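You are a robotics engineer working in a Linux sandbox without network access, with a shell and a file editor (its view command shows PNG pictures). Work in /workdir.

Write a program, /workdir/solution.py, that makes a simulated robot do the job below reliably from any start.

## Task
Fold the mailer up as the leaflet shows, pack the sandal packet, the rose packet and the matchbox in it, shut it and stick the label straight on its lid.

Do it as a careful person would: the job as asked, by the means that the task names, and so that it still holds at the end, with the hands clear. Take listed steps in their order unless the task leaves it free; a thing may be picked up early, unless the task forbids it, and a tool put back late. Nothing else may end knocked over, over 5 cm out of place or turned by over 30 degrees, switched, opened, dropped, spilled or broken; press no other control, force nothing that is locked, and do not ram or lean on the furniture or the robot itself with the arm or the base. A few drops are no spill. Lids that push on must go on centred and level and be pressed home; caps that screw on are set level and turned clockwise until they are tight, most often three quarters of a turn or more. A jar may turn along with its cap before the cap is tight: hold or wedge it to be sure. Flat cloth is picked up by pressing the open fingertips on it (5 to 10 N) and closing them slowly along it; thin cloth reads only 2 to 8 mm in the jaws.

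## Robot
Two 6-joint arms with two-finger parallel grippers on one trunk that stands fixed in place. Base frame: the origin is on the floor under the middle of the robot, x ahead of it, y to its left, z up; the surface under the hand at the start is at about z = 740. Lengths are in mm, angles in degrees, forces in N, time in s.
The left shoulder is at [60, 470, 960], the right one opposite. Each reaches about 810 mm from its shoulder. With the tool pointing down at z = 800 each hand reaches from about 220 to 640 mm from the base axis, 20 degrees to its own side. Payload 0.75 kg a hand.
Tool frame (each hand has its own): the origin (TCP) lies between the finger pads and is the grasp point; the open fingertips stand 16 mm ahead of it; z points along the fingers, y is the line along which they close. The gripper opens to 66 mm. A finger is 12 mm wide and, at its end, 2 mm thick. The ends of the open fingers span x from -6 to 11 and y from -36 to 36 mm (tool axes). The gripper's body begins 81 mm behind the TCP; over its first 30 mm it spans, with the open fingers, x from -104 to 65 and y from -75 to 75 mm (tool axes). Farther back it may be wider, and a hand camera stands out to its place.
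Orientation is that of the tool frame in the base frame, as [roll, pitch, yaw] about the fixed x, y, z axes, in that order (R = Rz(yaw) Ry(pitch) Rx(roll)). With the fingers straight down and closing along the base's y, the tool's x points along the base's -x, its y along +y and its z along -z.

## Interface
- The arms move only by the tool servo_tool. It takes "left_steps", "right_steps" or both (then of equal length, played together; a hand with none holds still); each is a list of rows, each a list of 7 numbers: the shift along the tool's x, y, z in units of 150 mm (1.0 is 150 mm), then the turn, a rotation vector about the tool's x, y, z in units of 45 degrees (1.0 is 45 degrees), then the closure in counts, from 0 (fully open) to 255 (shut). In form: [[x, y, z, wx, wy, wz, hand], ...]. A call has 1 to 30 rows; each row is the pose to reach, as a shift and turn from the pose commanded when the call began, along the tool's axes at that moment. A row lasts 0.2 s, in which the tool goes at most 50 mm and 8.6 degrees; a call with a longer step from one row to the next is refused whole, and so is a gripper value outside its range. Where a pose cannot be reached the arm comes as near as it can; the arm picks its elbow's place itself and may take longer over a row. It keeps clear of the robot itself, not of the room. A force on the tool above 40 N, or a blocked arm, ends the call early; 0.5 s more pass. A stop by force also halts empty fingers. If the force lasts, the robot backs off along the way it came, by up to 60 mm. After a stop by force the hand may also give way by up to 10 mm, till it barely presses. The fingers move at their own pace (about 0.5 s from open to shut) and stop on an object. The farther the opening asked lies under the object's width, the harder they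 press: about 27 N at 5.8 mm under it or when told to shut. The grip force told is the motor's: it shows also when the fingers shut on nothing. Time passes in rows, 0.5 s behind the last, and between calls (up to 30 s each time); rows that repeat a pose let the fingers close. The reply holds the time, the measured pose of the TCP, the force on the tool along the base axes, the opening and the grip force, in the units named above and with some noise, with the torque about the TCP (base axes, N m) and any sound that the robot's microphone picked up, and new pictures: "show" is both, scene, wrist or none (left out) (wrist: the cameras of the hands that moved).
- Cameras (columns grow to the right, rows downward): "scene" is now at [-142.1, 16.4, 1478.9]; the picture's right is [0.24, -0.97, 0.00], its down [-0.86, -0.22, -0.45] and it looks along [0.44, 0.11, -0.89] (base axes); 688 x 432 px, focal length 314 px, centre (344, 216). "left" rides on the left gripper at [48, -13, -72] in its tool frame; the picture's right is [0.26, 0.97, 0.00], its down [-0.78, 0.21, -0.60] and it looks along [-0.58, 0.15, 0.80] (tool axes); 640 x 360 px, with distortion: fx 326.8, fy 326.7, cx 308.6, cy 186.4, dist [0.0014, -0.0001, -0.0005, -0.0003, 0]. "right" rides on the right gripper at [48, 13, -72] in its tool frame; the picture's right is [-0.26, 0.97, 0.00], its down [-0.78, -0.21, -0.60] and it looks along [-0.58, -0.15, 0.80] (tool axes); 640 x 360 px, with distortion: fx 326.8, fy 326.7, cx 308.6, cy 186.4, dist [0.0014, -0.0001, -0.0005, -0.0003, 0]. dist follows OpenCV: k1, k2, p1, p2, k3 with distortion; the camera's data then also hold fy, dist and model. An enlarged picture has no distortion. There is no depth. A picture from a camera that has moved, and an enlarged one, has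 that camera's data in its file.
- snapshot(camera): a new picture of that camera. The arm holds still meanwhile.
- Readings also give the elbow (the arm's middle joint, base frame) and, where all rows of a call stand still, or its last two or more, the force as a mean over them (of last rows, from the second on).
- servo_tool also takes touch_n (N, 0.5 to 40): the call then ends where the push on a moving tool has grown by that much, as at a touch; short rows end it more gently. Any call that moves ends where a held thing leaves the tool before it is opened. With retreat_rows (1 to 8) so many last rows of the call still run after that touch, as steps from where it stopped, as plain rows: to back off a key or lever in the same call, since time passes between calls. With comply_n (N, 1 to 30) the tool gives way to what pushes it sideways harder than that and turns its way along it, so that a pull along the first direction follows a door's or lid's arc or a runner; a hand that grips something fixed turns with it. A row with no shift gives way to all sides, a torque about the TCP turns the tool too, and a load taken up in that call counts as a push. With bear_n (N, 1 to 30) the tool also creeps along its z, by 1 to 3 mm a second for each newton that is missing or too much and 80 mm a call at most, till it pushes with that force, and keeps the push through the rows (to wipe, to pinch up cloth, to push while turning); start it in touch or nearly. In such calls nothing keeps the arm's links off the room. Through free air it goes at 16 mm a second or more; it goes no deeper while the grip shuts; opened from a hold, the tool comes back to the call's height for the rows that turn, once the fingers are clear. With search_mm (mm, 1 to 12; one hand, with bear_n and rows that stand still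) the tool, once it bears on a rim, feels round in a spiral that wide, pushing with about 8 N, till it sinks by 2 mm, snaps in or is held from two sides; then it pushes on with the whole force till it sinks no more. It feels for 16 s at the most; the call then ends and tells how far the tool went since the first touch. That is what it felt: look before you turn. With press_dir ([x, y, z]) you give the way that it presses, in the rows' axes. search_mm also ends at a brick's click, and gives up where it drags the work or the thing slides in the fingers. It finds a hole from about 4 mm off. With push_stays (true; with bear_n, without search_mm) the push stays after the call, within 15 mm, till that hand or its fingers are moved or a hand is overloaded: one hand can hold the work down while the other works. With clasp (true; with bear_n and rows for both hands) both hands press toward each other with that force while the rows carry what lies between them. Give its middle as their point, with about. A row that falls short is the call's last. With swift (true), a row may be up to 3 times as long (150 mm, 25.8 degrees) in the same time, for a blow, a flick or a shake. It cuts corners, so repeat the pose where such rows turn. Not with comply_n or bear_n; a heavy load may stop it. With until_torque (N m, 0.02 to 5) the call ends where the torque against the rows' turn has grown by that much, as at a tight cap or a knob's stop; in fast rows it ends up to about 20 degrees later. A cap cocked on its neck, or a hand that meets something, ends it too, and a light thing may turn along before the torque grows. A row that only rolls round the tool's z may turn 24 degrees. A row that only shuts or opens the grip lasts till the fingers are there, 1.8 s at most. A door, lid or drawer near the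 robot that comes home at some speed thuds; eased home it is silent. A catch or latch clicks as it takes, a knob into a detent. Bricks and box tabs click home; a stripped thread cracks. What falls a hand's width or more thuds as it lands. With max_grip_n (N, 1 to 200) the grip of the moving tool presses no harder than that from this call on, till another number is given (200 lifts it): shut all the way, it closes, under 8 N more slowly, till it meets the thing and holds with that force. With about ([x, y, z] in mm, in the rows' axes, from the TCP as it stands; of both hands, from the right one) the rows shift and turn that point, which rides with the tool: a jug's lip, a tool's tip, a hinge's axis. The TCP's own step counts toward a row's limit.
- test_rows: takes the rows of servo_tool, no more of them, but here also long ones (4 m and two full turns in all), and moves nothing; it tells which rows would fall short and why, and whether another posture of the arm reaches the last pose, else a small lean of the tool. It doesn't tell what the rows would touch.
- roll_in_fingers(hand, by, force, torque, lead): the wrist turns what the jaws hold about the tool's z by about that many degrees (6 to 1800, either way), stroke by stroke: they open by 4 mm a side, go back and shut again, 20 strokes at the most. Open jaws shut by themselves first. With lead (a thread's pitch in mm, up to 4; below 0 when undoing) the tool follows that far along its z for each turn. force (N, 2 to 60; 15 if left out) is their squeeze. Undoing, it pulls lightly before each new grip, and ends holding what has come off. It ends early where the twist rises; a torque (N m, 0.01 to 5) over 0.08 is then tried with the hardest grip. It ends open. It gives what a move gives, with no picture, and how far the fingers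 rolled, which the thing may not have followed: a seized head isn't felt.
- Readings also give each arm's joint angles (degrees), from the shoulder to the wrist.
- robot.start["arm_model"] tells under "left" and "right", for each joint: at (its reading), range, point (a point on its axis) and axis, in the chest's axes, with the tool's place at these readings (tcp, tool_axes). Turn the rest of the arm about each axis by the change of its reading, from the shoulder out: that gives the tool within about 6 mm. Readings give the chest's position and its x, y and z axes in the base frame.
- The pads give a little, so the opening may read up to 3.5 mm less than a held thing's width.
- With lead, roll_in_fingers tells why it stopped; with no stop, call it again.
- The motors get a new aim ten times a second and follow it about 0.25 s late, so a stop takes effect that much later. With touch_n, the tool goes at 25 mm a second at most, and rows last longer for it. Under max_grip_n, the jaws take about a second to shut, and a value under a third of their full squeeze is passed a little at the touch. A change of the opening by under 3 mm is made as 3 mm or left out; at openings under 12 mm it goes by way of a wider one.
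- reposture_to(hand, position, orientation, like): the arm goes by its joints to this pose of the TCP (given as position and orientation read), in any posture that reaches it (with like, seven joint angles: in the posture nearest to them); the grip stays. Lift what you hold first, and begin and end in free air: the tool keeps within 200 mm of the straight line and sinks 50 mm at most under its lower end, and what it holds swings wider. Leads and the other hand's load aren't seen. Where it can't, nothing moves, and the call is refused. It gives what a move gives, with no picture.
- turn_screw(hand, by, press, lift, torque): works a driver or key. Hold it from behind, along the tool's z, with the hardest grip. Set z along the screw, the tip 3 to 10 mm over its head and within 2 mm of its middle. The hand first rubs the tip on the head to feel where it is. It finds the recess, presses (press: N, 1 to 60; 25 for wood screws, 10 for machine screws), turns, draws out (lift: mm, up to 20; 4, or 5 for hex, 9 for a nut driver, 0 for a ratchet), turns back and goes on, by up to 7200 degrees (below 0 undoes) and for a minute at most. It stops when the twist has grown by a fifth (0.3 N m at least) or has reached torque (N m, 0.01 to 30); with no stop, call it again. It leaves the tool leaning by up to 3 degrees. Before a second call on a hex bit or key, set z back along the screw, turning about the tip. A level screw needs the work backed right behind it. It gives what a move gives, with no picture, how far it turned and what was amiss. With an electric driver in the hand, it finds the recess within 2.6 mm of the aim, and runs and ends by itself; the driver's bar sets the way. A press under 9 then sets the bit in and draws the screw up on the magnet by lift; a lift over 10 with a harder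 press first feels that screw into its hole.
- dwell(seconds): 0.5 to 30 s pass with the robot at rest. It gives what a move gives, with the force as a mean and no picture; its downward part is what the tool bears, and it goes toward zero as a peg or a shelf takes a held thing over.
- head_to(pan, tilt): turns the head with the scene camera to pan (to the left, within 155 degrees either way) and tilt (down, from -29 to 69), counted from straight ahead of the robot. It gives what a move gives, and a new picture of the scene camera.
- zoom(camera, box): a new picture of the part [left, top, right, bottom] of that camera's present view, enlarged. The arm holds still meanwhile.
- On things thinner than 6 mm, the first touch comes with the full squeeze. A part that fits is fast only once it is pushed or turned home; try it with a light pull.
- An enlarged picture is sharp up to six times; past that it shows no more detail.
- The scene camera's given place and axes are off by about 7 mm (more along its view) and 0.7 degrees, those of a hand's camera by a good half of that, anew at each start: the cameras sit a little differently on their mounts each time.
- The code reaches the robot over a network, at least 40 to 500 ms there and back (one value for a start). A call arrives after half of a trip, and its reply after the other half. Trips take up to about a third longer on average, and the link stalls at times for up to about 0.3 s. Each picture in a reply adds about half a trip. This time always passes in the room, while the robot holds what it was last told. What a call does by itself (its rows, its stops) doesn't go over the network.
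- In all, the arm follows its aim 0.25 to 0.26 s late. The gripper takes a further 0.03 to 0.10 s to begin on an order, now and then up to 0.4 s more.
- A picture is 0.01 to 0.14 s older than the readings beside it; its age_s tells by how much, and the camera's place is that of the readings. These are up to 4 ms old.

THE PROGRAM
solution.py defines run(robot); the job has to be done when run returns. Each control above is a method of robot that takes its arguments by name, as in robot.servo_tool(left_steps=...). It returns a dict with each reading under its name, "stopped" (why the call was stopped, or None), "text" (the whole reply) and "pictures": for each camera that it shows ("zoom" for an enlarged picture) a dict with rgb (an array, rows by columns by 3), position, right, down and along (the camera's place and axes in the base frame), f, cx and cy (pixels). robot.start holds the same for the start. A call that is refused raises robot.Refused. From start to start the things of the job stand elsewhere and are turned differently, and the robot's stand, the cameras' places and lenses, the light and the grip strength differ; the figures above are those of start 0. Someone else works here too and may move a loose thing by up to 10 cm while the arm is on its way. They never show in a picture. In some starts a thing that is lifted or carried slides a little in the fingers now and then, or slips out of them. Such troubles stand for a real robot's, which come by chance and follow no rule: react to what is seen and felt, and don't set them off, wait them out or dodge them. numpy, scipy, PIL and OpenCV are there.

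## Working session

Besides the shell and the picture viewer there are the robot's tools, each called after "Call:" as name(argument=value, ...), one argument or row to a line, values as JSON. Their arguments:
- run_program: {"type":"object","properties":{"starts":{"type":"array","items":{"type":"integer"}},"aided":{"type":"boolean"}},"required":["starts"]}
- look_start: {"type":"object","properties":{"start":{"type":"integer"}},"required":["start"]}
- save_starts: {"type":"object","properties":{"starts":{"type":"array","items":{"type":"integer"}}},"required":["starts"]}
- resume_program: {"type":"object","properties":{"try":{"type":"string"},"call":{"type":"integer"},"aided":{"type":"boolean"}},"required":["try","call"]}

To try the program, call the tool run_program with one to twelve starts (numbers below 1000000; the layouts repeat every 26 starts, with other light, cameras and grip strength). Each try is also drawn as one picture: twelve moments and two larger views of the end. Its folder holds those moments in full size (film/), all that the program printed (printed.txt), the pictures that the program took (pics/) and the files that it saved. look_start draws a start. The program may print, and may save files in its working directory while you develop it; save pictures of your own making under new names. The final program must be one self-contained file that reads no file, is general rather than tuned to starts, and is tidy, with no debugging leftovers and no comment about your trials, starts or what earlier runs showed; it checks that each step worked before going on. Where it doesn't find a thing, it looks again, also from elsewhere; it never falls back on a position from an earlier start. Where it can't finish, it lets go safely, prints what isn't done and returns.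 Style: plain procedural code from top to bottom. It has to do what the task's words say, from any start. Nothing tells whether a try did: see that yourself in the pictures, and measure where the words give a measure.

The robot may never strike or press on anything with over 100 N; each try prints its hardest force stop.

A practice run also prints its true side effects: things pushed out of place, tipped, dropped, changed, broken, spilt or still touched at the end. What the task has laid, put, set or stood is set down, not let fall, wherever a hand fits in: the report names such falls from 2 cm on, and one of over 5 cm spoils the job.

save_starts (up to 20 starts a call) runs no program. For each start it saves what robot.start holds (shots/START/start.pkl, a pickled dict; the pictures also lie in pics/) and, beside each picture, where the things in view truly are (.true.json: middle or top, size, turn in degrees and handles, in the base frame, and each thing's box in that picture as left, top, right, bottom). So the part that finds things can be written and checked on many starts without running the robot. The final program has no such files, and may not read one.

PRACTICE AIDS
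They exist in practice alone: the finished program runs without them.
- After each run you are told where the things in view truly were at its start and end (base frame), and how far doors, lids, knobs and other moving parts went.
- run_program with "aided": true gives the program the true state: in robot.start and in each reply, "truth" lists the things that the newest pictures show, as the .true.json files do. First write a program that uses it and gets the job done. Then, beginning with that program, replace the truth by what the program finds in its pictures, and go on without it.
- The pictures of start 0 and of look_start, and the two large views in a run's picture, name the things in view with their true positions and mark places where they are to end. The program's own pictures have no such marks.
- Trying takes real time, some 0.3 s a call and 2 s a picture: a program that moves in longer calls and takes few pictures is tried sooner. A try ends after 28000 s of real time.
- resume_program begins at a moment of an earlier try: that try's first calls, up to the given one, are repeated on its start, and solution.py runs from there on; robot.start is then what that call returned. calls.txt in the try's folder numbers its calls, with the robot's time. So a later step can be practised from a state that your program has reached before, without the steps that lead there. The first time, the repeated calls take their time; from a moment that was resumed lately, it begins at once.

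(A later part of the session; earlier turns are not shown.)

Call:
run_program(
  starts=[18,23,26,29,30,31,34,35,38,39,40,42],
  aided=true,
)

```text
start 18: the program ran to its end; ended at 1255 s after 477 calls; force stops 1, the hardest at 40 N; side effects: none; picture: runs/075_start18/film.png
truly, at the start (base frame, mm): mailer middle [375.0, 5.0, 741.0], turned -97.0 degrees; sandal packet middle [611.0, -150.0, 751.0], turned -151.0 degrees; mailer inside top [379.0, 4.0, 742.0], turned -97.0 degrees; rose packet middle [499.0, -248.0, 751.0], turned -91.0 degrees; matchbox middle [535.0, -180.0, 748.0], turned 167.0 degrees; label middle [558.0, 251.0, 815.0], turned -70.0 degrees; mailer left front ear middle [316.0, 119.0, 741.0], turned to -0.0 degrees (shut 90.0, open 0.0); mailer left outer wall middle [389.0, 114.0, 741.0], turned to -0.0 degrees (shut 90.0, open 0.0); mailer front wall middle [301.0, 14.0, 741.0], turned to 0.0 degrees (shut 90.0, open 0.0); mailer left wall top middle [392.0, 140.0, 741.0], turned to -0.0 degrees (shut 90.0, open 0.0); mailer left inner wall middle [396.0, 165.0, 741.0], turned to 0.0 degrees (shut 90.0, open 0.0); mailer left back ear middle [461.0, 100.0, 741.0], turned to 0.0 degrees (shut 90.0, open 0.0); mailer back wall middle [449.0, -5.0, 741.0], turned to -0.0 degrees (shut 90.0, open 0.0); green pot middle [380.0, -310.0, 762.0], turned -90.0 degrees; mailer right front ear middle [289.0, -90.0, 741.0], turned to -0.0 degrees (shut 90.0, open 0.0); mailer right outer wall middle [361.0, -104.0, 741.0], turned to -0.0 degrees (shut 90.0, open 0.0)
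truly, at the end (base frame, mm): label middle [415.0, -19.0, 789.0], turned -86.0 degrees; purple pot middle [380.0, -386.0, 762.0], turned -90.0 degrees; red pot middle [380.0, -462.0, 762.0], turned -90.0 degrees; green pot middle [380.0, -310.0, 762.0], turned -90.0 degrees; yellow pot middle [380.0, -538.0, 762.0], turned -90.0 degrees; short divider middle [565.0, -381.0, 761.0], turned 0.0 degrees; short divider middle [565.0, -345.0, 761.0], turned 0.0 degrees; brass burner middle [445.0, -660.0, 768.0], turned -90.0 degrees; long divider middle [565.0, -309.0, 761.0], turned 0.0 degrees; gift box middle [565.0, -540.0, 777.0], turned -90.0 degrees; mailer right wall top middle [415.0, -87.0, 789.0], turned to 88.6 degrees (shut 90.0, open 0.0); mailer left wall top middle [409.0, 80.0, 789.0], turned to 87.3 degrees (shut 90.0, open 0.0); label feeder middle [599.0, 266.0, 777.0], turned -70.0 degrees; mailer right outer wall middle [415.0, -90.0, 765.0], turned to 89.4 degrees (shut 90.0, open 0.0); mailer right inner wall middle [415.0, -84.0, 766.0], turned to 90.5 degrees (shut 90.0, open 0.0); mailer right lid wing middle [414.0, -81.0, 769.0], turned to 91.1 degrees (shut 90.0, open 0.0)
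truly, parts that move: mailer left front ear turns from 90 (shut) to 0 (open) degrees: -0 at the start, -0.1 to 141.4 on the way, 89.4 at the end; mailer left outer wall turns from 90 (shut) to 0 (open) degrees: -0 at the start, -0.6 to 94.4 on the way, 89.4 at the end; mailer front wall turns from 90 (shut) to 0 (open) degrees: 0 at the start, -6.1 to 134 on the way, 89.3 at the end; mailer left wall top turns from 90 (shut) to 0 (open) degrees: -0 at the start, -0 to 93.5 on the way, 87.3 at the end; mailer left inner wall turns from 90 (shut) to 0 (open) degrees: 0 at the start, 0 to 103.2 on the way, 91.8 at the end; mailer left back ear turns from 90 (shut) to 0 (open) degrees: 0 at the start, 0 to 150.2 on the way, 89.4 at the end; mailer back wall turns from 90 (shut) to 0 (open) degrees: -0 at the start, -0 to 101.2 on the way, 91.2 at the end; mailer right front ear turns from 90 (shut) to 0 (open) degrees: -0 at the start, -1.5 to 140.7 on the way, 89.4 at the end
DONE

start 23: the program ran to its end; ended at 1186 s after 446 calls; force stops 0; side effects: none; picture: runs/075_start23/film.png
truly, at the start (base frame, mm): mailer middle [340.0, -29.0, 741.0], turned -73.0 degrees; sandal packet middle [526.0, -180.0, 751.0], turned -156.0 degrees; mailer inside top [344.0, -28.0, 742.0], turned -73.0 degrees; rose packet middle [399.0, -293.0, 751.0], turned 88.0 degrees; matchbox middle [606.0, -294.0, 748.0], turned -179.0 degrees; label middle [432.0, 255.0, 815.0], turned -75.0 degrees; green pot middle [330.0, -360.0, 762.0], turned -90.0 degrees; long divider middle [515.0, -359.0, 761.0], turned 0.0 degrees; short divider middle [515.0, -395.0, 761.0], turned 0.0 degrees; short divider middle [515.0, -431.0, 761.0], turned 0.0 degrees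; purple pot middle [330.0, -436.0, 762.0], turned -90.0 degrees; mailer right inner wall middle [388.0, -184.0, 741.0], turned to 0.0 degrees (shut 90.0, open 0.0); mailer right wall top middle [381.0, -160.0, 741.0], turned to -0.0 degrees (shut 90.0, open 0.0); mailer right outer wall middle [373.0, -134.0, 741.0], turned to -0.0 degrees (shut 90.0, open 0.0); red pot middle [330.0, -512.0, 762.0], turned -90.0 degrees; mailer right front ear middle [301.0, -152.0, 741.0], turned to -0.0 degrees (shut 90.0, open 0.0)
truly, at the end (base frame, mm): label middle [427.0, -8.0, 789.0], turned -87.0 degrees; purple pot middle [330.0, -436.0, 762.0], turned -90.0 degrees; green pot middle [330.0, -360.0, 762.0], turned -90.0 degrees; red pot middle [330.0, -512.0, 762.0], turned -90.0 degrees; yellow pot middle [330.0, -588.0, 762.0], turned -90.0 degrees; short divider middle [515.0, -395.0, 761.0], turned 0.0 degrees; short divider middle [515.0, -431.0, 761.0], turned 0.0 degrees; label feeder middle [474.0, 266.0, 777.0], turned -75.0 degrees; long divider middle [515.0, -359.0, 761.0], turned 0.0 degrees; gift box middle [515.0, -590.0, 777.0], turned -90.0 degrees; brass burner middle [395.0, -710.0, 768.0], turned -90.0 degrees; mailer left wall top middle [421.0, 94.0, 789.0], turned to 87.9 degrees (shut 90.0, open 0.0); mailer left outer wall middle [421.0, 96.0, 765.0], turned to 89.4 degrees (shut 90.0, open 0.0); mailer right wall top middle [429.0, -74.0, 789.0], turned to 88.1 degrees (shut 90.0, open 0.0); mailer left inner wall middle [421.0, 91.0, 766.0], turned to 91.3 degrees (shut 90.0, open 0.0); mailer left lid wing middle [420.0, 87.0, 769.0], turned to 92.2 degrees (shut 90.0, open 0.0)
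truly, parts that move: mailer right inner wall turns from 90 (shut) to 0 (open) degrees: 0 at the start, 0 to 106 on the way, 91 at the end; mailer right wall top turns from 90 (shut) to 0 (open) degrees: -0 at the start, -0.4 to 93.4 on the way, 88.1 at the end; mailer right outer wall turns from 90 (shut) to 0 (open) degrees: -0 at the start, -0.6 to 95.7 on the way, 89.4 at the end; mailer right front ear turns from 90 (shut) to 0 (open) degrees: -0 at the start, -1.5 to 141 on the way, 89.4 at the end; mailer left back ear turns from 90 (shut) to 0 (open) degrees: 0 at the start, 0 to 146.1 on the way, 89.4 at the end; mailer left outer wall turns from 90 (shut) to 0 (open) degrees: -0 at the start, -0.6 to 95.7 on the way, 89.4 at the end; mailer left wall top turns from 90 (shut) to 0 (open) degrees: -0 at the start, -0 to 96.3 on the way, 87.9 at the end; mailer back wall turns from 90 (shut) to 0 (open) degrees: -0 at the start, -0 to 101 on the way, 91.2 at the end
DONE

start 26: the program ran to its end; ended at 1307 s after 458 calls; force stops 0; side effects: none; picture: runs/075_start26/film.png
truly, at the start (base frame, mm): mailer middle [388.0, -16.0, 741.0], turned -81.0 degrees; sandal packet middle [306.0, -178.0, 752.0], turned 137.0 degrees; mailer inside top [392.0, -15.0, 742.0], turned -81.0 degrees; rose packet middle [537.0, -114.0, 753.0], turned -162.0 degrees; matchbox middle [643.0, -188.0, 748.0], turned 65.0 degrees; label middle [423.0, 334.0, 815.0], turned -70.0 degrees; mailer left wall top middle [367.0, 119.0, 741.0], turned to -0.0 degrees (shut 90.0, open 0.0); mailer left outer wall middle [371.0, 93.0, 741.0], turned to -0.0 degrees (shut 90.0, open 0.0); mailer left inner wall middle [363.0, 144.0, 741.0], turned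 to -0.0 degrees (shut 90.0, open 0.0); mailer left front ear middle [299.0, 77.0, 741.0], turned to -0.0 degrees (shut 90.0, open 0.0); mailer left back ear middle [444.0, 100.0, 741.0], turned to 0.0 degrees (shut 90.0, open 0.0); green pot middle [330.0, -310.0, 762.0], turned -90.0 degrees; mailer front wall middle [315.0, -27.0, 741.0], turned to -0.0 degrees (shut 90.0, open 0.0); mailer right inner wall middle [413.0, -176.0, 741.0], turned to 0.0 degrees (shut 90.0, open 0.0); mailer right wall top middle [409.0, -150.0, 741.0], turned to 0.0 degrees (shut 90.0, open 0.0); mailer right front ear middle [332.0, -131.0, 741.0], turned to -0.0 degrees (shut 90.0, open 0.0)
truly, at the end (base frame, mm): matchbox middle [453.0, -241.0, 748.0], turned -61.0 degrees; label middle [428.0, -19.0, 789.0], turned -89.0 degrees; purple pot middle [330.0, -386.0, 762.0], turned -90.0 degrees; red pot middle [330.0, -462.0, 762.0], turned -90.0 degrees; green pot middle [330.0, -310.0, 762.0], turned -90.0 degrees; yellow pot middle [330.0, -538.0, 762.0], turned -90.0 degrees; label feeder middle [464.0, 348.0, 777.0], turned -70.0 degrees; short divider middle [515.0, -381.0, 761.0], turned 0.0 degrees; short divider middle [515.0, -345.0, 761.0], turned 0.0 degrees; long divider middle [515.0, -309.0, 761.0], turned 0.0 degrees; gift box middle [515.0, -540.0, 777.0], turned -90.0 degrees; brass burner middle [395.0, -660.0, 768.0], turned -90.0 degrees; mailer left wall top middle [420.0, 84.0, 789.0], turned to 87.2 degrees (shut 90.0, open 0.0); mailer right wall top middle [424.0, -84.0, 789.0], turned to 89.1 degrees (shut 90.0, open 0.0); mailer left outer wall middle [420.0, 86.0, 765.0], turned to 89.4 degrees (shut 90.0, open 0.0); mailer right outer wall middle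 [424.0, -86.0, 765.0], turned to 89.4 degrees (shut 90.0, open 0.0)
truly, parts that move: mailer left wall top turns from 90 (shut) to 0 (open) degrees: -0 at the start, -0 to 88.1 on the way, 87.2 at the end; mailer left outer wall turns from 90 (shut) to 0 (open) degrees: -0 at the start, -0.7 to 95.2 on the way, 89.4 at the end; mailer left inner wall turns from 90 (shut) to 0 (open) degrees: -0 at the start, -0 to 102.6 on the way, 91.9 at the end; mailer left front ear turns from 90 (shut) to 0 (open) degrees: -0 at the start, -0 to 141.9 on the way, 89.4 at the end; mailer left back ear turns from 90 (shut) to 0 (open) degrees: 0 at the start, 0 to 148.7 on the way, 89.4 at the end; mailer front wall turns from 90 (shut) to 0 (open) degrees: -0 at the start, -6.6 to 132.9 on the way, 89.2 at the end; mailer right inner wall turns from 90 (shut) to 0 (open) degrees: 0 at the start, -0.3 to 98.7 on the way, 90 at the end; mailer right wall top turns from 90 (shut) to 0 (open) degrees: 0 at the start, 0 to 95.4 on the way, 89.1 at the end
DONE

start 29: the program ran to its end; ended at 1487 s after 511 calls; force stops 0; side effects: none; picture: runs/075_start29/film.png
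truly, at the start (base frame, mm): mailer middle [392.0, 21.0, 741.0], turned -67.0 degrees; sandal packet middle [364.0, -253.0, 751.0], turned 87.0 degrees; mailer inside top [396.0, 23.0, 742.0], turned -67.0 degrees; rose packet middle [384.0, -176.0, 751.0], turned 101.0 degrees; matchbox middle [561.0, -167.0, 748.0], turned -162.0 degrees; label middle [497.0, 280.0, 815.0], turned -115.0 degrees; mailer left outer wall middle [349.0, 122.0, 741.0], turned to -0.0 degrees (shut 90.0, open 0.0); mailer left wall top middle [339.0, 147.0, 741.0], turned to -0.0 degrees (shut 90.0, open 0.0); mailer left front ear middle [284.0, 89.0, 741.0], turned to -0.0 degrees (shut 90.0, open 0.0); mailer left inner wall middle [329.0, 170.0, 741.0], turned to -0.0 degrees (shut 90.0, open 0.0); mailer left back ear middle [419.0, 147.0, 741.0], turned to 0.0 degrees (shut 90.0, open 0.0); mailer front wall middle [324.0, -8.0, 741.0], turned to 0.0 degrees (shut 90.0, open 0.0); mailer back wall middle [461.0, 51.0, 741.0], turned to 0.0 degrees (shut 90.0, open 0.0); mailer left lid wing middle [494.0, 168.0, 741.0], turned to 0.0 degrees (shut 90.0, open 0.0); mailer right front ear middle [366.0, -104.0, 741.0], turned to -0.0 degrees (shut 90.0, open 0.0); mailer lid middle [529.0, 80.0, 741.0], turned to 0.0 degrees (shut 90.0, open 0.0)
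truly, at the end (base frame, mm): mailer middle [394.0, -3.0, 741.0], turned -100.0 degrees; label middle [396.0, -23.0, 789.0], turned -102.0 degrees; purple pot middle [280.0, -386.0, 762.0], turned -90.0 degrees; red pot middle [280.0, -462.0, 762.0], turned -90.0 degrees; green pot middle [280.0, -310.0, 762.0], turned -90.0 degrees; yellow pot middle [280.0, -538.0, 762.0], turned -90.0 degrees; short divider middle [465.0, -381.0, 761.0], turned 0.0 degrees; short divider middle [465.0, -345.0, 761.0], turned 0.0 degrees; long divider middle [465.0, -309.0, 761.0], turned 0.0 degrees; gift box middle [465.0, -540.0, 777.0], turned -90.0 degrees; brass burner middle [345.0, -660.0, 768.0], turned -90.0 degrees; label feeder middle [536.0, 262.0, 777.0], turned -115.0 degrees; mailer right wall top middle [380.0, -86.0, 789.0], turned to 86.7 degrees (shut 90.0, open 0.0); mailer right outer wall middle [380.0, -88.0, 765.0], turned to 89.4 degrees (shut 90.0, open 0.0); mailer left wall top middle [408.0, 80.0, 789.0], turned to 87.5 degrees (shut 90.0, open 0.0); mailer right inner wall middle [381.0, -83.0, 766.0], turned to 92.4 degrees (shut 90.0, open 0.0)
truly, parts that move: mailer left outer wall turns from 90 (shut) to 0 (open) degrees: -0 at the start, -0.7 to 95.8 on the way, 89.4 at the end; mailer left wall top turns from 90 (shut) to 0 (open) degrees: -0 at the start, -0 to 90.5 on the way, 87.5 at the end; mailer left front ear turns from 90 (shut) to 0 (open) degrees: -0 at the start, -1.1 to 142.4 on the way, 89.4 at the end; mailer left inner wall turns from 90 (shut) to 0 (open) degrees: -0 at the start, -0.2 to 106.6 on the way, 91.6 at the end; mailer left back ear turns from 90 (shut) to 0 (open) degrees: 0 at the start, 0 to 149.2 on the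 way, 89.4 at the end; mailer front wall turns from 90 (shut) to 0 (open) degrees: 0 at the start, -6 to 137.7 on the way, 89.3 at the end; mailer back wall turns from 90 (shut) to 0 (open) degrees: 0 at the start, 0 to 101.5 on the way, 91.2 at the end; mailer left lid wing turns from 90 (shut) to 0 (open) degrees: 0 at the start, 0 to 154.2 on the way, 91.5 at the end
DONE

start 30: the program ran to its end; ended at 1276 s after 483 calls; force stops 0; side effects: none; picture: runs/075_start30/film.png
truly, at the start (base frame, mm): mailer middle [314.0, -67.0, 741.0], turned -91.0 degrees; sandal packet middle [472.0, -190.0, 753.0], turned -9.0 degrees; mailer inside top [318.0, -67.0, 742.0], turned -91.0 degrees; rose packet middle [578.0, -178.0, 751.0], turned 37.0 degrees; matchbox middle [307.0, -228.0, 750.0], turned 164.0 degrees; label middle [390.0, 281.0, 815.0], turned -100.0 degrees; mailer left inner wall middle [316.0, 95.0, 741.0], turned to -0.0 degrees (shut 90.0, open 0.0); mailer left wall top middle [316.0, 70.0, 741.0], turned to -0.0 degrees (shut 90.0, open 0.0); mailer left outer wall middle [316.0, 43.0, 741.0], turned to -0.0 degrees (shut 90.0, open 0.0); mailer left back ear middle [389.0, 38.0, 741.0], turned to 0.0 degrees (shut 90.0, open 0.0); mailer left front ear middle [242.0, 40.0, 741.0], turned to -0.0 degrees (shut 90.0, open 0.0); long divider middle [515.0, -359.0, 761.0], turned 0.0 degrees; mailer right back ear middle [386.0, -173.0, 741.0], turned to 0.0 degrees (shut 90.0, open 0.0); mailer right lid wing middle [464.0, -164.0, 741.0], turned to -0.0 degrees (shut 90.0, open 0.0); mailer left lid wing middle [466.0, 26.0, 741.0], turned to 0.0 degrees (shut 90.0, open 0.0); green pot middle [330.0, -360.0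, 762.0], turned -90.0 degrees
truly, at the end (base frame, mm): label middle [427.0, -16.0, 789.0], turned -88.0 degrees; purple pot middle [330.0, -436.0, 762.0], turned -90.0 degrees; green pot middle [330.0, -360.0, 762.0], turned -90.0 degrees; red pot middle [330.0, -512.0, 762.0], turned -90.0 degrees; label feeder middle [432.0, 274.0, 777.0], turned -100.0 degrees; yellow pot middle [330.0, -588.0, 762.0], turned -90.0 degrees; short divider middle [515.0, -431.0, 761.0], turned 0.0 degrees; short divider middle [515.0, -395.0, 761.0], turned 0.0 degrees; long divider middle [515.0, -359.0, 761.0], turned 0.0 degrees; gift box middle [515.0, -590.0, 777.0], turned -90.0 degrees; brass burner middle [395.0, -710.0, 768.0], turned -90.0 degrees; mailer left wall top middle [423.0, 84.0, 789.0], turned to 87.1 degrees (shut 90.0, open 0.0); mailer right wall top middle [426.0, -84.0, 789.0], turned to 89.5 degrees (shut 90.0, open 0.0); mailer left outer wall middle [422.0, 86.0, 765.0], turned to 89.4 degrees (shut 90.0, open 0.0); mailer left inner wall middle [423.0, 81.0, 766.0], turned to 92.0 degrees (shut 90.0, open 0.0); mailer left lid wing middle [422.0, 77.0, 769.0], turned to 91.4 degrees (shut 90.0, open 0.0)
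truly, parts that move: mailer left inner wall turns from 90 (shut) to 0 (open) degrees: -0 at the start, -0 to 103.2 on the way, 92 at the end; mailer left wall top turns from 90 (shut) to 0 (open) degrees: -0 at the start, -0 to 95.7 on the way, 87.1 at the end; mailer left outer wall turns from 90 (shut) to 0 (open) degrees: -0 at the start, -0.7 to 93.4 on the way, 89.4 at the end; mailer left back ear turns from 90 (shut) to 0 (open) degrees: 0 at the start, 0 to 146.3 on the way, 89.4 at the end; mailer left front ear turns from 90 (shut) to 0 (open) degrees: -0 at the start, -0 to 136.3 on the way, 89.4 at the end; mailer right back ear turns from 90 (shut) to 0 (open) degrees: 0 at the start, 0 to 144.1 on the way, 89.4 at the end; mailer right lid wing turns from 90 (shut) to 0 (open) degrees: -0 at the start, -0 to 154.5 on the way, 91.5 at the end; mailer left lid wing turns from 90 (shut) to 0 (open) degrees: 0 at the start, 0 to 154.1 on the way, 91.4 at the end
DONE

start 31: the program ran to its end; ended at 1420 s after 479 calls; force stops 0; side effects: none; picture: runs/075_start31/film.png
truly, at the start (base frame, mm): mailer middle [343.0, 91.0, 741.0], turned -120.0 degrees; sandal packet middle [479.0, -108.0, 752.0], turned 119.0 degrees; mailer inside top [346.0, 89.0, 742.0], turned -120.0 degrees; rose packet middle [387.0, -233.0, 751.0], turned -77.0 degrees; matchbox middle [577.0, -73.0, 748.0], turned -25.0 degrees; label middle [464.0, 267.0, 815.0], turned -53.0 degrees; mailer left outer wall middle [398.0, 186.0, 741.0], turned to -0.0 degrees (shut 90.0, open 0.0); mailer left front ear middle [332.0, 219.0, 741.0], turned to -0.0 degrees (shut 90.0, open 0.0); mailer left wall top middle [411.0, 209.0, 741.0], turned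 to -0.0 degrees (shut 90.0, open 0.0); mailer left inner wall middle [424.0, 231.0, 741.0], turned to -0.0 degrees (shut 90.0, open 0.0); label feeder middle [499.0, 293.0, 777.0], turned -53.0 degrees; mailer left back ear middle [459.0, 145.0, 741.0], turned to 0.0 degrees (shut 90.0, open 0.0); mailer front wall middle [278.0, 129.0, 741.0], turned to -0.0 degrees (shut 90.0, open 0.0); mailer back wall middle [407.0, 53.0, 741.0], turned to -0.0 degrees (shut 90.0, open 0.0); mailer left lid wing middle [521.0, 97.0, 741.0], turned to 0.0 degrees (shut 90.0, open 0.0); mailer right inner wall middle [261.0, -49.0, 741.0], turned to 0.0 degrees (shut 90.0, open 0.0)
truly, at the end (base frame, mm): mailer middle [394.0, 10.0, 741.0], turned -100.0 degrees; label middle [394.0, -9.0, 789.0], turned -99.0 degrees; purple pot middle [280.0, -386.0, 762.0], turned -90.0 degrees; red pot middle [280.0, -462.0, 762.0], turned -90.0 degrees; green pot middle [280.0, -310.0, 762.0], turned -90.0 degrees; yellow pot middle [280.0, -538.0, 762.0], turned -90.0 degrees; short divider middle [465.0, -381.0, 761.0], turned 0.0 degrees; short divider middle [465.0, -345.0, 761.0], turned 0.0 degrees; gift box middle [465.0, -540.0, 777.0], turned -90.0 degrees; long divider middle [465.0, -309.0, 761.0], turned 0.0 degrees; label feeder middle [499.0, 293.0, 777.0], turned -53.0 degrees; brass burner middle [345.0, -660.0, 768.0], turned -90.0 degrees; mailer left wall top middle [408.0, 92.0, 789.0], turned to 87.4 degrees (shut 90.0, open 0.0); mailer right wall top middle [380.0, -73.0, 789.0], turned to 94.8 degrees (shut 90.0, open 0.0); mailer left outer wall middle [409.0, 94.0, 765.0], turned to 89.4 degrees (shut 90.0, open 0.0); mailer left lid wing middle [406.0, 86.0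, 769.0], turned to 91.0 degrees (shut 90.0, open 0.0)
truly, parts that move: mailer left outer wall turns from 90 (shut) to 0 (open) degrees: -0 at the start, -0.7 to 94.3 on the way, 89.4 at the end; mailer left front ear turns from 90 (shut) to 0 (open) degrees: -0 at the start, -0.1 to 140.4 on the way, 89.4 at the end; mailer left wall top turns from 90 (shut) to 0 (open) degrees: -0 at the start, -0 to 92.1 on the way, 87.4 at the end; mailer left inner wall turns from 90 (shut) to 0 (open) degrees: -0 at the start, -0 to 105.1 on the way, 91.7 at the end; mailer left back ear turns from 90 (shut) to 0 (open) degrees: 0 at the start, 0 to 148.9 on the way, 89.4 at the end; mailer front wall turns from 90 (shut) to 0 (open) degrees: -0 at the start, -6.6 to 133.4 on the way, 89.2 at the end; mailer back wall turns from 90 (shut) to 0 (open) degrees: -0 at the start, -0 to 101.1 on the way, 91.3 at the end; mailer left lid wing turns from 90 (shut) to 0 (open) degrees: 0 at the start, -0.4 to 153.4 on the way, 91 at the end
DONE

start 34: the program ran to its end; ended at 1352 s after 477 calls; force stops 0; side effects: none; picture: runs/075_start34/film.png
truly, at the start (base frame, mm): mailer middle [361.0, -50.0, 741.0], turned -79.0 degrees; sandal packet middle [467.0, -224.0, 752.0], turned -68.0 degrees; mailer inside top [365.0, -49.0, 742.0], turned -79.0 degrees; rose packet middle [339.0, -234.0, 753.0], turned -78.0 degrees; matchbox middle [556.0, -241.0, 748.0], turned 75.0 degrees; label middle [392.0, 276.0, 815.0], turned -85.0 degrees; mailer left outer wall middle [340.0, 58.0, 741.0], turned to -0.0 degrees (shut 90.0, open 0.0); mailer left wall top middle [335.0, 84.0, 741.0], turned to -0.0 degrees (shut 90.0, open 0.0); mailer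 left inner wall middle [330.0, 109.0, 741.0], turned to -0.0 degrees (shut 90.0, open 0.0); mailer left back ear middle [413.0, 68.0, 741.0], turned to 0.0 degrees (shut 90.0, open 0.0); mailer left front ear middle [269.0, 39.0, 741.0], turned to -0.0 degrees (shut 90.0, open 0.0); mailer back wall middle [435.0, -35.0, 741.0], turned to -0.0 degrees (shut 90.0, open 0.0); mailer front wall middle [288.0, -64.0, 741.0], turned to 0.0 degrees (shut 90.0, open 0.0); mailer left lid wing middle [491.0, 73.0, 741.0], turned to 0.0 degrees (shut 90.0, open 0.0); mailer right inner wall middle [393.0, -208.0, 741.0], turned to -0.0 degrees (shut 90.0, open 0.0); mailer right wall top middle [388.0, -183.0, 741.0], turned to -0.0 degrees (shut 90.0, open 0.0)
truly, at the end (base frame, mm): label middle [417.0, -13.0, 789.0], turned -89.0 degrees; purple pot middle [330.0, -436.0, 762.0], turned -90.0 degrees; green pot middle [330.0, -360.0, 762.0], turned -90.0 degrees; red pot middle [330.0, -512.0, 762.0], turned -90.0 degrees; label feeder middle [435.0, 280.0, 777.0], turned -85.0 degrees; yellow pot middle [330.0, -588.0, 762.0], turned -90.0 degrees; short divider middle [515.0, -431.0, 761.0], turned 0.0 degrees; short divider middle [515.0, -395.0, 761.0], turned 0.0 degrees; long divider middle [515.0, -359.0, 761.0], turned 0.0 degrees; gift box middle [515.0, -590.0, 777.0], turned -90.0 degrees; brass burner middle [395.0, -710.0, 768.0], turned -90.0 degrees; mailer left wall top middle [414.0, 91.0, 789.0], turned to 87.6 degrees (shut 90.0, open 0.0); mailer right wall top middle [415.0, -77.0, 789.0], turned to 87.5 degrees (shut 90.0, open 0.0); mailer left outer wall middle [413.0, 93.0, 765.0], turned to 89.4 degrees (shut 90.0, open 0.0); mailer left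 lid wing middle [412.0, 84.0, 770.0], turned to 91.6 degrees (shut 90.0, open 0.0); mailer left inner wall middle [414.0, 88.0, 766.0], turned to 91.5 degrees (shut 90.0, open 0.0)
truly, parts that move: mailer left outer wall turns from 90 (shut) to 0 (open) degrees: -0 at the start, -0.7 to 93.9 on the way, 89.4 at the end; mailer left wall top turns from 90 (shut) to 0 (open) degrees: -0 at the start, -0 to 92.1 on the way, 87.6 at the end; mailer left inner wall turns from 90 (shut) to 0 (open) degrees: -0 at the start, -0 to 101.3 on the way, 91.5 at the end; mailer left back ear turns from 90 (shut) to 0 (open) degrees: 0 at the start, 0 to 146.9 on the way, 89.4 at the end; mailer left front ear turns from 90 (shut) to 0 (open) degrees: -0 at the start, -0 to 138.6 on the way, 89.4 at the end; mailer back wall turns from 90 (shut) to 0 (open) degrees: -0 at the start, -0 to 101.1 on the way, 91.2 at the end; mailer front wall turns from 90 (shut) to 0 (open) degrees: 0 at the start, -6.6 to 132.9 on the way, 89.3 at the end; mailer left lid wing turns from 90 (shut) to 0 (open) degrees: 0 at the start, 0 to 154.5 on the way, 91.6 at the end
DONE

start 35: the program ran to its end; ended at 1269 s after 470 calls; force stops 0; side effects: none; picture: runs/075_start35/film.png
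truly, at the start (base frame, mm): mailer middle [399.0, 142.0, 741.0], turned -82.0 degrees; sandal packet middle [310.0, -178.0, 751.0], turned -123.0 degrees; mailer inside top [403.0, 143.0, 742.0], turned -82.0 degrees; rose packet middle [558.0, -181.0, 751.0], turned -111.0 degrees; matchbox middle [427.0, -143.0, 748.0], turned -55.0 degrees; label middle [577.0, 327.0, 815.0], turned -78.0 degrees; mailer front wall middle [325.0, 133.0, 741.0], turned to 0.0 degrees (shut 90.0, open 0.0); mailer left front ear middle [312.0, 237.0, 741.0], turned to -0.0 degrees (shut 90.0, open 0.0); mailer right front ear middle [340.0, 28.0, 741.0], turned to -0.0 degrees (shut 90.0, open 0.0); mailer left outer wall middle [384.0, 251.0, 741.0], turned to -0.0 degrees (shut 90.0, open 0.0); mailer left wall top middle [381.0, 277.0, 741.0], turned to -0.0 degrees (shut 90.0, open 0.0); mailer right outer wall middle [413.0, 33.0, 741.0], turned to -0.0 degrees (shut 90.0, open 0.0); mailer back wall middle [473.0, 152.0, 741.0], turned to -0.0 degrees (shut 90.0, open 0.0); mailer left inner wall middle [377.0, 303.0, 741.0], turned to 0.0 degrees (shut 90.0, open 0.0); mailer right wall top middle [417.0, 7.0, 741.0], turned to -0.0 degrees (shut 90.0, open 0.0); mailer left back ear middle [458.0, 256.0, 741.0], turned to 0.0 degrees (shut 90.0, open 0.0)
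truly, at the end (base frame, mm): label middle [426.0, -19.0, 789.0], turned -88.0 degrees; red pot middle [330.0, -412.0, 762.0], turned -90.0 degrees; yellow pot middle [330.0, -488.0, 762.0], turned -90.0 degrees; purple pot middle [330.0, -336.0, 762.0], turned -90.0 degrees; green pot middle [330.0, -260.0, 762.0], turned -90.0 degrees; brass burner middle [395.0, -610.0, 768.0], turned -90.0 degrees; gift box middle [515.0, -490.0, 777.0], turned -90.0 degrees; short divider middle [515.0, -331.0, 761.0], turned 0.0 degrees; short divider middle [515.0, -295.0, 761.0], turned 0.0 degrees; long divider middle [515.0, -259.0, 761.0], turned 0.0 degrees; label feeder middle [620.0, 336.0, 777.0], turned -78.0 degrees; mailer left wall top middle [419.0, 82.0, 789.0], turned to 88.4 degrees (shut 90.0, open 0.0); mailer right wall top middle [421.0, -86.0, 789.0], turned to 87.5 degrees (shut 90.0, open 0.0); mailer left outer wall middle [419.0, 84.0, 765.0], turned to 89.4 degrees (shut 90.0, open 0.0); mailer right outer wall middle [421.0, -88.0, 765.0], turned to 89.4 degrees (shut 90.0, open 0.0); mailer left inner wall middle [419.0, 79.0, 766.0], turned to 90.7 degrees (shut 90.0, open 0.0)
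truly, parts that move: mailer front wall turns from 90 (shut) to 0 (open) degrees: 0 at the start, -6.5 to 132.5 on the way, 89.3 at the end; mailer left front ear turns from 90 (shut) to 0 (open) degrees: -0 at the start, -0 to 141.6 on the way, 89.4 at the end; mailer right front ear turns from 90 (shut) to 0 (open) degrees: -0 at the start, -1.6 to 142.4 on the way, 89.4 at the end; mailer left outer wall turns from 90 (shut) to 0 (open) degrees: -0 at the start, -0.6 to 94.5 on the way, 89.4 at the end; mailer left wall top turns from 90 (shut) to 0 (open) degrees: -0 at the start, -0 to 98.6 on the way, 88.4 at the end; mailer right outer wall turns from 90 (shut) to 0 (open) degrees: -0 at the start, -0.4 to 95 on the way, 89.4 at the end; mailer back wall turns from 90 (shut) to 0 (open) degrees: -0 at the start, -0 to 101.9 on the way, 91.2 at the end; mailer left inner wall turns from 90 (shut) to 0 (open) degrees: 0 at the start, 0 to 101 on the way, 90.7 at the end
DONE

start 38: the program ran to its end; ended at 1150 s after 444 calls; force stops 0; side effects: none; picture: runs/075_start38/film.png
truly, at the start (base frame, mm): mailer middle [312.0, 28.0, 741.0], turned -87.0 degrees; sandal packet middle [412.0, -249.0, 751.0], turned 112.0 degrees; mailer inside top [316.0, 28.0, 742.0], turned -87.0 degrees; rose packet middle [581.0, -121.0, 751.0], turned -92.0 degrees; matchbox middle [523.0, -226.0, 748.0], turned 5.0 degrees; label middle [427.0, 208.0, 815.0], turned -62.0 degrees; mailer left outer wall middle [308.0, 138.0, 741.0], turned to -0.0 degrees (shut 90.0, open 0.0); mailer left back ear middle [381.0, 137.0, 741.0], turned to 0.0 degrees (shut 90.0, open 0.0); mailer left wall top middle [306.0, 164.0, 741.0], turned to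 -0.0 degrees (shut 90.0, open 0.0); mailer left inner wall middle [305.0, 190.0, 741.0], turned to 0.0 degrees (shut 90.0, open 0.0); mailer back wall middle [387.0, 32.0, 741.0], turned to -0.0 degrees (shut 90.0, open 0.0); mailer left front ear middle [235.0, 130.0, 741.0], turned to -0.0 degrees (shut 90.0, open 0.0); label feeder middle [465.0, 228.0, 777.0], turned -62.0 degrees; mailer left lid wing middle [459.0, 130.0, 741.0], turned to 0.0 degrees (shut 90.0, open 0.0); mailer front wall middle [238.0, 25.0, 741.0], turned to 0.0 degrees (shut 90.0, open 0.0); mailer right inner wall middle [320.0, -133.0, 741.0], turned to 0.0 degrees (shut 90.0, open 0.0)
truly, at the end (base frame, mm): label middle [417.0, -13.0, 789.0], turned -90.0 degrees; purple pot middle [280.0, -436.0, 762.0], turned -90.0 degrees; green pot middle [280.0, -360.0, 762.0], turned -90.0 degrees; red pot middle [280.0, -512.0, 762.0], turned -90.0 degrees; yellow pot middle [280.0, -588.0, 762.0], turned -90.0 degrees; short divider middle [465.0, -395.0, 761.0], turned 0.0 degrees; short divider middle [465.0, -431.0, 761.0], turned 0.0 degrees; long divider middle [465.0, -359.0, 761.0], turned 0.0 degrees; label feeder middle [465.0, 228.0, 777.0], turned -62.0 degrees; gift box middle [465.0, -590.0, 777.0], turned -90.0 degrees; brass burner middle [345.0, -710.0, 768.0], turned -90.0 degrees; mailer left wall top middle [416.0, 90.0, 789.0], turned to 87.7 degrees (shut 90.0, open 0.0); mailer right wall top middle [413.0, -77.0, 789.0], turned to 88.1 degrees (shut 90.0, open 0.0); mailer left outer wall middle [416.0, 93.0, 765.0], turned to 89.4 degrees (shut 90.0, open 0.0); mailer left inner wall middle [416.0, 87.0, 766.0], turned to 91.4 degrees (shut 90.0, open 0.0); mailer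 left lid wing middle [415.0, 84.0, 769.0], turned to 91.2 degrees (shut 90.0, open 0.0)
truly, parts that move: mailer left outer wall turns from 90 (shut) to 0 (open) degrees: -0 at the start, -0.7 to 94.7 on the way, 89.4 at the end; mailer left back ear turns from 90 (shut) to 0 (open) degrees: 0 at the start, 0 to 148.5 on the way, 89.4 at the end; mailer left wall top turns from 90 (shut) to 0 (open) degrees: -0 at the start, -0 to 96 on the way, 87.7 at the end; mailer left inner wall turns from 90 (shut) to 0 (open) degrees: 0 at the start, 0 to 102.6 on the way, 91.4 at the end; mailer back wall turns from 90 (shut) to 0 (open) degrees: -0 at the start, -0 to 100.6 on the way, 91.1 at the end; mailer left front ear turns from 90 (shut) to 0 (open) degrees: -0 at the start, -0 to 141.5 on the way, 89.4 at the end; mailer left lid wing turns from 90 (shut) to 0 (open) degrees: 0 at the start, 0 to 154.1 on the way, 91.2 at the end; mailer front wall turns from 90 (shut) to 0 (open) degrees: 0 at the start, -5.6 to 128.8 on the way, 89.4 at the end
DONE

start 39: the program ran to its end; ended at 1202 s after 414 calls; force stops 0; side effects: none; picture: runs/075_start39/film.png
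truly, at the start (base frame, mm): mailer middle [345.0, -61.0, 741.0], turned -97.0 degrees; sandal packet middle [479.0, -261.0, 751.0], turned 126.0 degrees; mailer inside top [349.0, -62.0, 742.0], turned -97.0 degrees; rose packet middle [579.0, -277.0, 751.0], turned -85.0 degrees; matchbox middle [311.0, -288.0, 748.0], turned -100.0 degrees; label middle [574.0, 231.0, 815.0], turned -82.0 degrees; green pot middle [330.0, -360.0, 762.0], turned -90.0 degrees; mailer left outer wall middle [358.0, 48.0, 741.0], turned to -0.0 degrees (shut 90.0, open 0.0); mailer left wall top middle [361.0, 74.0, 741.0], turned to -0.0 degrees (shut 90.0, open 0.0); mailer left inner wall middle [364.0, 100.0, 741.0], turned to 0.0 degrees (shut 90.0, open 0.0); mailer left front ear middle [284.0, 52.0, 741.0], turned to -0.0 degrees (shut 90.0, open 0.0); mailer left back ear middle [430.0, 35.0, 741.0], turned to 0.0 degrees (shut 90.0, open 0.0); purple pot middle [330.0, -436.0, 762.0], turned -90.0 degrees; mailer right inner wall middle [326.0, -222.0, 741.0], turned to 0.0 degrees (shut 90.0, open 0.0); long divider middle [515.0, -359.0, 761.0], turned 0.0 degrees; mailer front wall middle [271.0, -52.0, 741.0], turned to 0.0 degrees (shut 90.0, open 0.0)
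truly, at the end (base frame, mm): label middle [416.0, -22.0, 789.0], turned -89.0 degrees; purple pot middle [330.0, -436.0, 762.0], turned -90.0 degrees; green pot middle [330.0, -360.0, 762.0], turned -90.0 degrees; red pot middle [330.0, -512.0, 762.0], turned -90.0 degrees; yellow pot middle [330.0, -588.0, 762.0], turned -90.0 degrees; short divider middle [515.0, -431.0, 761.0], turned 0.0 degrees; short divider middle [515.0, -395.0, 761.0], turned 0.0 degrees; long divider middle [515.0, -359.0, 761.0], turned 0.0 degrees; gift box middle [515.0, -590.0, 777.0], turned -90.0 degrees; brass burner middle [395.0, -710.0, 768.0], turned -90.0 degrees; mailer right wall top middle [412.0, -89.0, 789.0], turned to 89.5 degrees (shut 90.0, open 0.0); mailer left wall top middle [412.0, 79.0, 789.0], turned to 87.5 degrees (shut 90.0, open 0.0); mailer right outer wall middle [412.0, -91.0, 765.0], turned to 89.4 degrees (shut 90.0, open 0.0); mailer left outer wall middle [412.0, 81.0, 765.0], turned to 89.4 degrees (shut 90.0, open 0.0); mailer right inner wall middle [412.0, -86.0, 766.0], turned to 89.6 degrees (shut 90.0, open 0.0); mailer right lid wing middle [411.0, -82.0, 769.0], turned to 91.1 degrees (shut 90.0, open 0.0)
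truly, parts that move: mailer left outer wall turns from 90 (shut) to 0 (open) degrees: -0 at the start, -0.7 to 94.2 on the way, 89.4 at the end; mailer left wall top turns from 90 (shut) to 0 (open) degrees: -0 at the start, -0 to 97.2 on the way, 87.5 at the end; mailer left inner wall turns from 90 (shut) to 0 (open) degrees: 0 at the start, 0 to 105.6 on the way, 91.7 at the end; mailer left front ear turns from 90 (shut) to 0 (open) degrees: -0 at the start, -0 to 139.9 on the way, 89.4 at the end; mailer left back ear turns from 90 (shut) to 0 (open) degrees: 0 at the start, 0 to 144.1 on the way, 89.4 at the end; mailer right inner wall turns from 90 (shut) to 0 (open) degrees: 0 at the start, 0 to 98.7 on the way, 89.6 at the end; mailer front wall turns from 90 (shut) to 0 (open) degrees: 0 at the start, -6.9 to 131.6 on the way, 89.3 at the end; mailer right wall top turns from 90 (shut) to 0 (open) degrees: -0 at the start, -0 to 102.1 on the way, 89.5 at the end
DONE

start 40: the program ran to its end; ended at 1346 s after 509 calls; force stops 1, the hardest at 40 N; side effects: none; picture: runs/075_start40/film.png
truly, at the start (base frame, mm): mailer middle [415.0, 103.0, 741.0], turned -64.0 degrees; sandal packet middle [559.0, -76.0, 751.0], turned -147.0 degrees; mailer inside top [418.0, 105.0, 742.0], turned -64.0 degrees; rose packet middle [451.0, -138.0, 751.0], turned 48.0 degrees; matchbox middle [628.0, -171.0, 748.0], turned -71.0 degrees; label middle [472.0, 377.0, 815.0], turned -85.0 degrees; brass burner middle [445.0, -610.0, 768.0], turned -90.0 degrees; yellow pot middle [380.0, -488.0, 762.0], turned -90.0 degrees; mailer left outer wall middle [367.0, 202.0, 741.0], turned to -0.0 degrees (shut 90.0, open 0.0); mailer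 left wall top middle [356.0, 226.0, 741.0], turned to -0.0 degrees (shut 90.0, open 0.0); sliding lid middle [565.0, -703.0, 750.0], turned -90.0 degrees; mailer left inner wall middle [345.0, 249.0, 741.0], turned to -0.0 degrees (shut 90.0, open 0.0); mailer left front ear middle [303.0, 166.0, 741.0], turned to -0.0 degrees (shut 90.0, open 0.0); mailer left back ear middle [435.0, 230.0, 741.0], turned to 0.0 degrees (shut 90.0, open 0.0); mailer front wall middle [348.0, 71.0, 741.0], turned to 0.0 degrees (shut 90.0, open 0.0); mailer back wall middle [482.0, 136.0, 741.0], turned to -0.0 degrees (shut 90.0, open 0.0)
truly, at the end (base frame, mm): label middle [419.0, -14.0, 788.0], turned -87.0 degrees; red pot middle [380.0, -412.0, 762.0], turned -90.0 degrees; purple pot middle [380.0, -336.0, 762.0], turned -90.0 degrees; yellow pot middle [380.0, -488.0, 762.0], turned -90.0 degrees; green pot middle [380.0, -260.0, 762.0], turned -90.0 degrees; label feeder middle [515.0, 381.0, 777.0], turned -85.0 degrees; brass burner middle [445.0, -610.0, 768.0], turned -90.0 degrees; gift box middle [565.0, -490.0, 777.0], turned -90.0 degrees; short divider middle [565.0, -331.0, 761.0], turned 0.0 degrees; short divider middle [565.0, -295.0, 761.0], turned 0.0 degrees; long divider middle [565.0, -259.0, 761.0], turned 0.0 degrees; mailer left wall top middle [415.0, 85.0, 789.0], turned to 87.9 degrees (shut 90.0, open 0.0); mailer right wall top middle [419.0, -83.0, 789.0], turned to 87.5 degrees (shut 90.0, open 0.0); mailer left outer wall middle [415.0, 87.0, 765.0], turned to 89.4 degrees (shut 90.0, open 0.0); mailer right outer wall middle [419.0, -85.0, 765.0], turned to 89.4 degrees (shut 90.0, open 0.0); mailer left lid wing middle [414.0, 79.0, 769.0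], turned to 89.0 degrees (shut 90.0, open 0.0)
truly, parts that move: mailer left outer wall turns from 90 (shut) to 0 (open) degrees: -0 at the start, -0.6 to 97.4 on the way, 89.4 at the end; mailer left wall top turns from 90 (shut) to 0 (open) degrees: -0 at the start, -0 to 99.1 on the way, 87.9 at the end; mailer left inner wall turns from 90 (shut) to 0 (open) degrees: -0 at the start, -0 to 99.7 on the way, 91.2 at the end; mailer left front ear turns from 90 (shut) to 0 (open) degrees: -0 at the start, -0 to 164.2 on the way, 89.4 at the end; mailer left back ear turns from 90 (shut) to 0 (open) degrees: 0 at the start, 0 to 148.7 on the way, 89.4 at the end; mailer front wall turns from 90 (shut) to 0 (open) degrees: 0 at the start, -7.5 to 129.2 on the way, 89.1 at the end; mailer back wall turns from 90 (shut) to 0 (open) degrees: -0 at the start, -0 to 101 on the way, 91.4 at the end; mailer left lid wing turns from 90 (shut) to 0 (open) degrees: 0 at the start, 0 to 150.5 on the way, 89 at the end
DONE

start 42: the program ran to its end; ended at 1147 s after 434 calls; force stops 0; side effects: none; picture: runs/075_start42/film.png
truly, at the start (base frame, mm): mailer middle [355.0, -1.0, 741.0], turned -90.0 degrees; sandal packet middle [400.0, -175.0, 753.0], turned 66.0 degrees; mailer inside top [359.0, -1.0, 742.0], turned -90.0 degrees; rose packet middle [493.0, -201.0, 751.0], turned 85.0 degrees; matchbox middle [536.0, -114.0, 750.0], turned -117.0 degrees; label middle [435.0, 296.0, 815.0], turned -66.0 degrees; mailer left outer wall middle [355.0, 109.0, 741.0], turned to -0.0 degrees (shut 90.0, open 0.0); mailer left wall top middle [355.0, 136.0, 741.0], turned to -0.0 degrees (shut 90.0, open 0.0); mailer left front ear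 middle [281.0, 104.0, 741.0], turned to -0.0 degrees (shut 90.0, open 0.0); mailer left inner wall middle [354.0, 161.0, 741.0], turned to -0.0 degrees (shut 90.0, open 0.0); mailer left back ear middle [428.0, 105.0, 741.0], turned to 0.0 degrees (shut 90.0, open 0.0); mailer front wall middle [281.0, -1.0, 741.0], turned to -0.0 degrees (shut 90.0, open 0.0); mailer back wall middle [431.0, 0.0, 741.0], turned to 0.0 degrees (shut 90.0, open 0.0); mailer left lid wing middle [506.0, 95.0, 741.0], turned to 0.0 degrees (shut 90.0, open 0.0); mailer right inner wall middle [357.0, -163.0, 741.0], turned to -0.0 degrees (shut 90.0, open 0.0); mailer right wall top middle [356.0, -137.0, 741.0], turned to -0.0 degrees (shut 90.0, open 0.0)
truly, at the end (base frame, mm): matchbox middle [705.0, -262.0, 748.0], turned -62.0 degrees; label middle [431.0, -28.0, 789.0], turned -86.0 degrees; purple pot middle [280.0, -386.0, 762.0], turned -90.0 degrees; red pot middle [280.0, -462.0, 762.0], turned -90.0 degrees; green pot middle [280.0, -310.0, 762.0], turned -90.0 degrees; yellow pot middle [280.0, -538.0, 762.0], turned -90.0 degrees; short divider middle [465.0, -381.0, 761.0], turned 0.0 degrees; short divider middle [465.0, -345.0, 761.0], turned 0.0 degrees; label feeder middle [475.0, 313.0, 777.0], turned -66.0 degrees; long divider middle [465.0, -309.0, 761.0], turned 0.0 degrees; gift box middle [465.0, -540.0, 777.0], turned -90.0 degrees; brass burner middle [345.0, -660.0, 768.0], turned -90.0 degrees; mailer right wall top middle [428.0, -96.0, 789.0], turned to 87.4 degrees (shut 90.0, open 0.0); mailer right outer wall middle [429.0, -98.0, 765.0], turned to 89.4 degrees (shut 90.0, open 0.0); mailer left wall top middle [418.0, 72.0, 789.0], turned to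 87.4 degrees (shut 90.0, open 0.0); mailer right lid wing middle [427.0, -89.0, 769.0], turned to 89.9 degrees (shut 90.0, open 0.0)
truly, parts that move: mailer left outer wall turns from 90 (shut) to 0 (open) degrees: -0 at the start, -0.6 to 96 on the way, 89.4 at the end; mailer left wall top turns from 90 (shut) to 0 (open) degrees: -0 at the start, -0.1 to 95.9 on the way, 87.4 at the end; mailer left front ear turns from 90 (shut) to 0 (open) degrees: -0 at the start, -0 to 139.8 on the way, 89.4 at the end; mailer left inner wall turns from 90 (shut) to 0 (open) degrees: -0 at the start, -0.1 to 106.4 on the way, 91.7 at the end; mailer left back ear turns from 90 (shut) to 0 (open) degrees: 0 at the start, 0 to 148.6 on the way, 89.4 at the end; mailer front wall turns from 90 (shut) to 0 (open) degrees: -0 at the start, -6.8 to 133.9 on the way, 89.3 at the end; mailer back wall turns from 90 (shut) to 0 (open) degrees: 0 at the start, 0 to 101.3 on the way, 91.2 at the end; mailer left lid wing turns from 90 (shut) to 0 (open) degrees: 0 at the start, 0 to 155 on the way, 91.9 at the end
DONE
```

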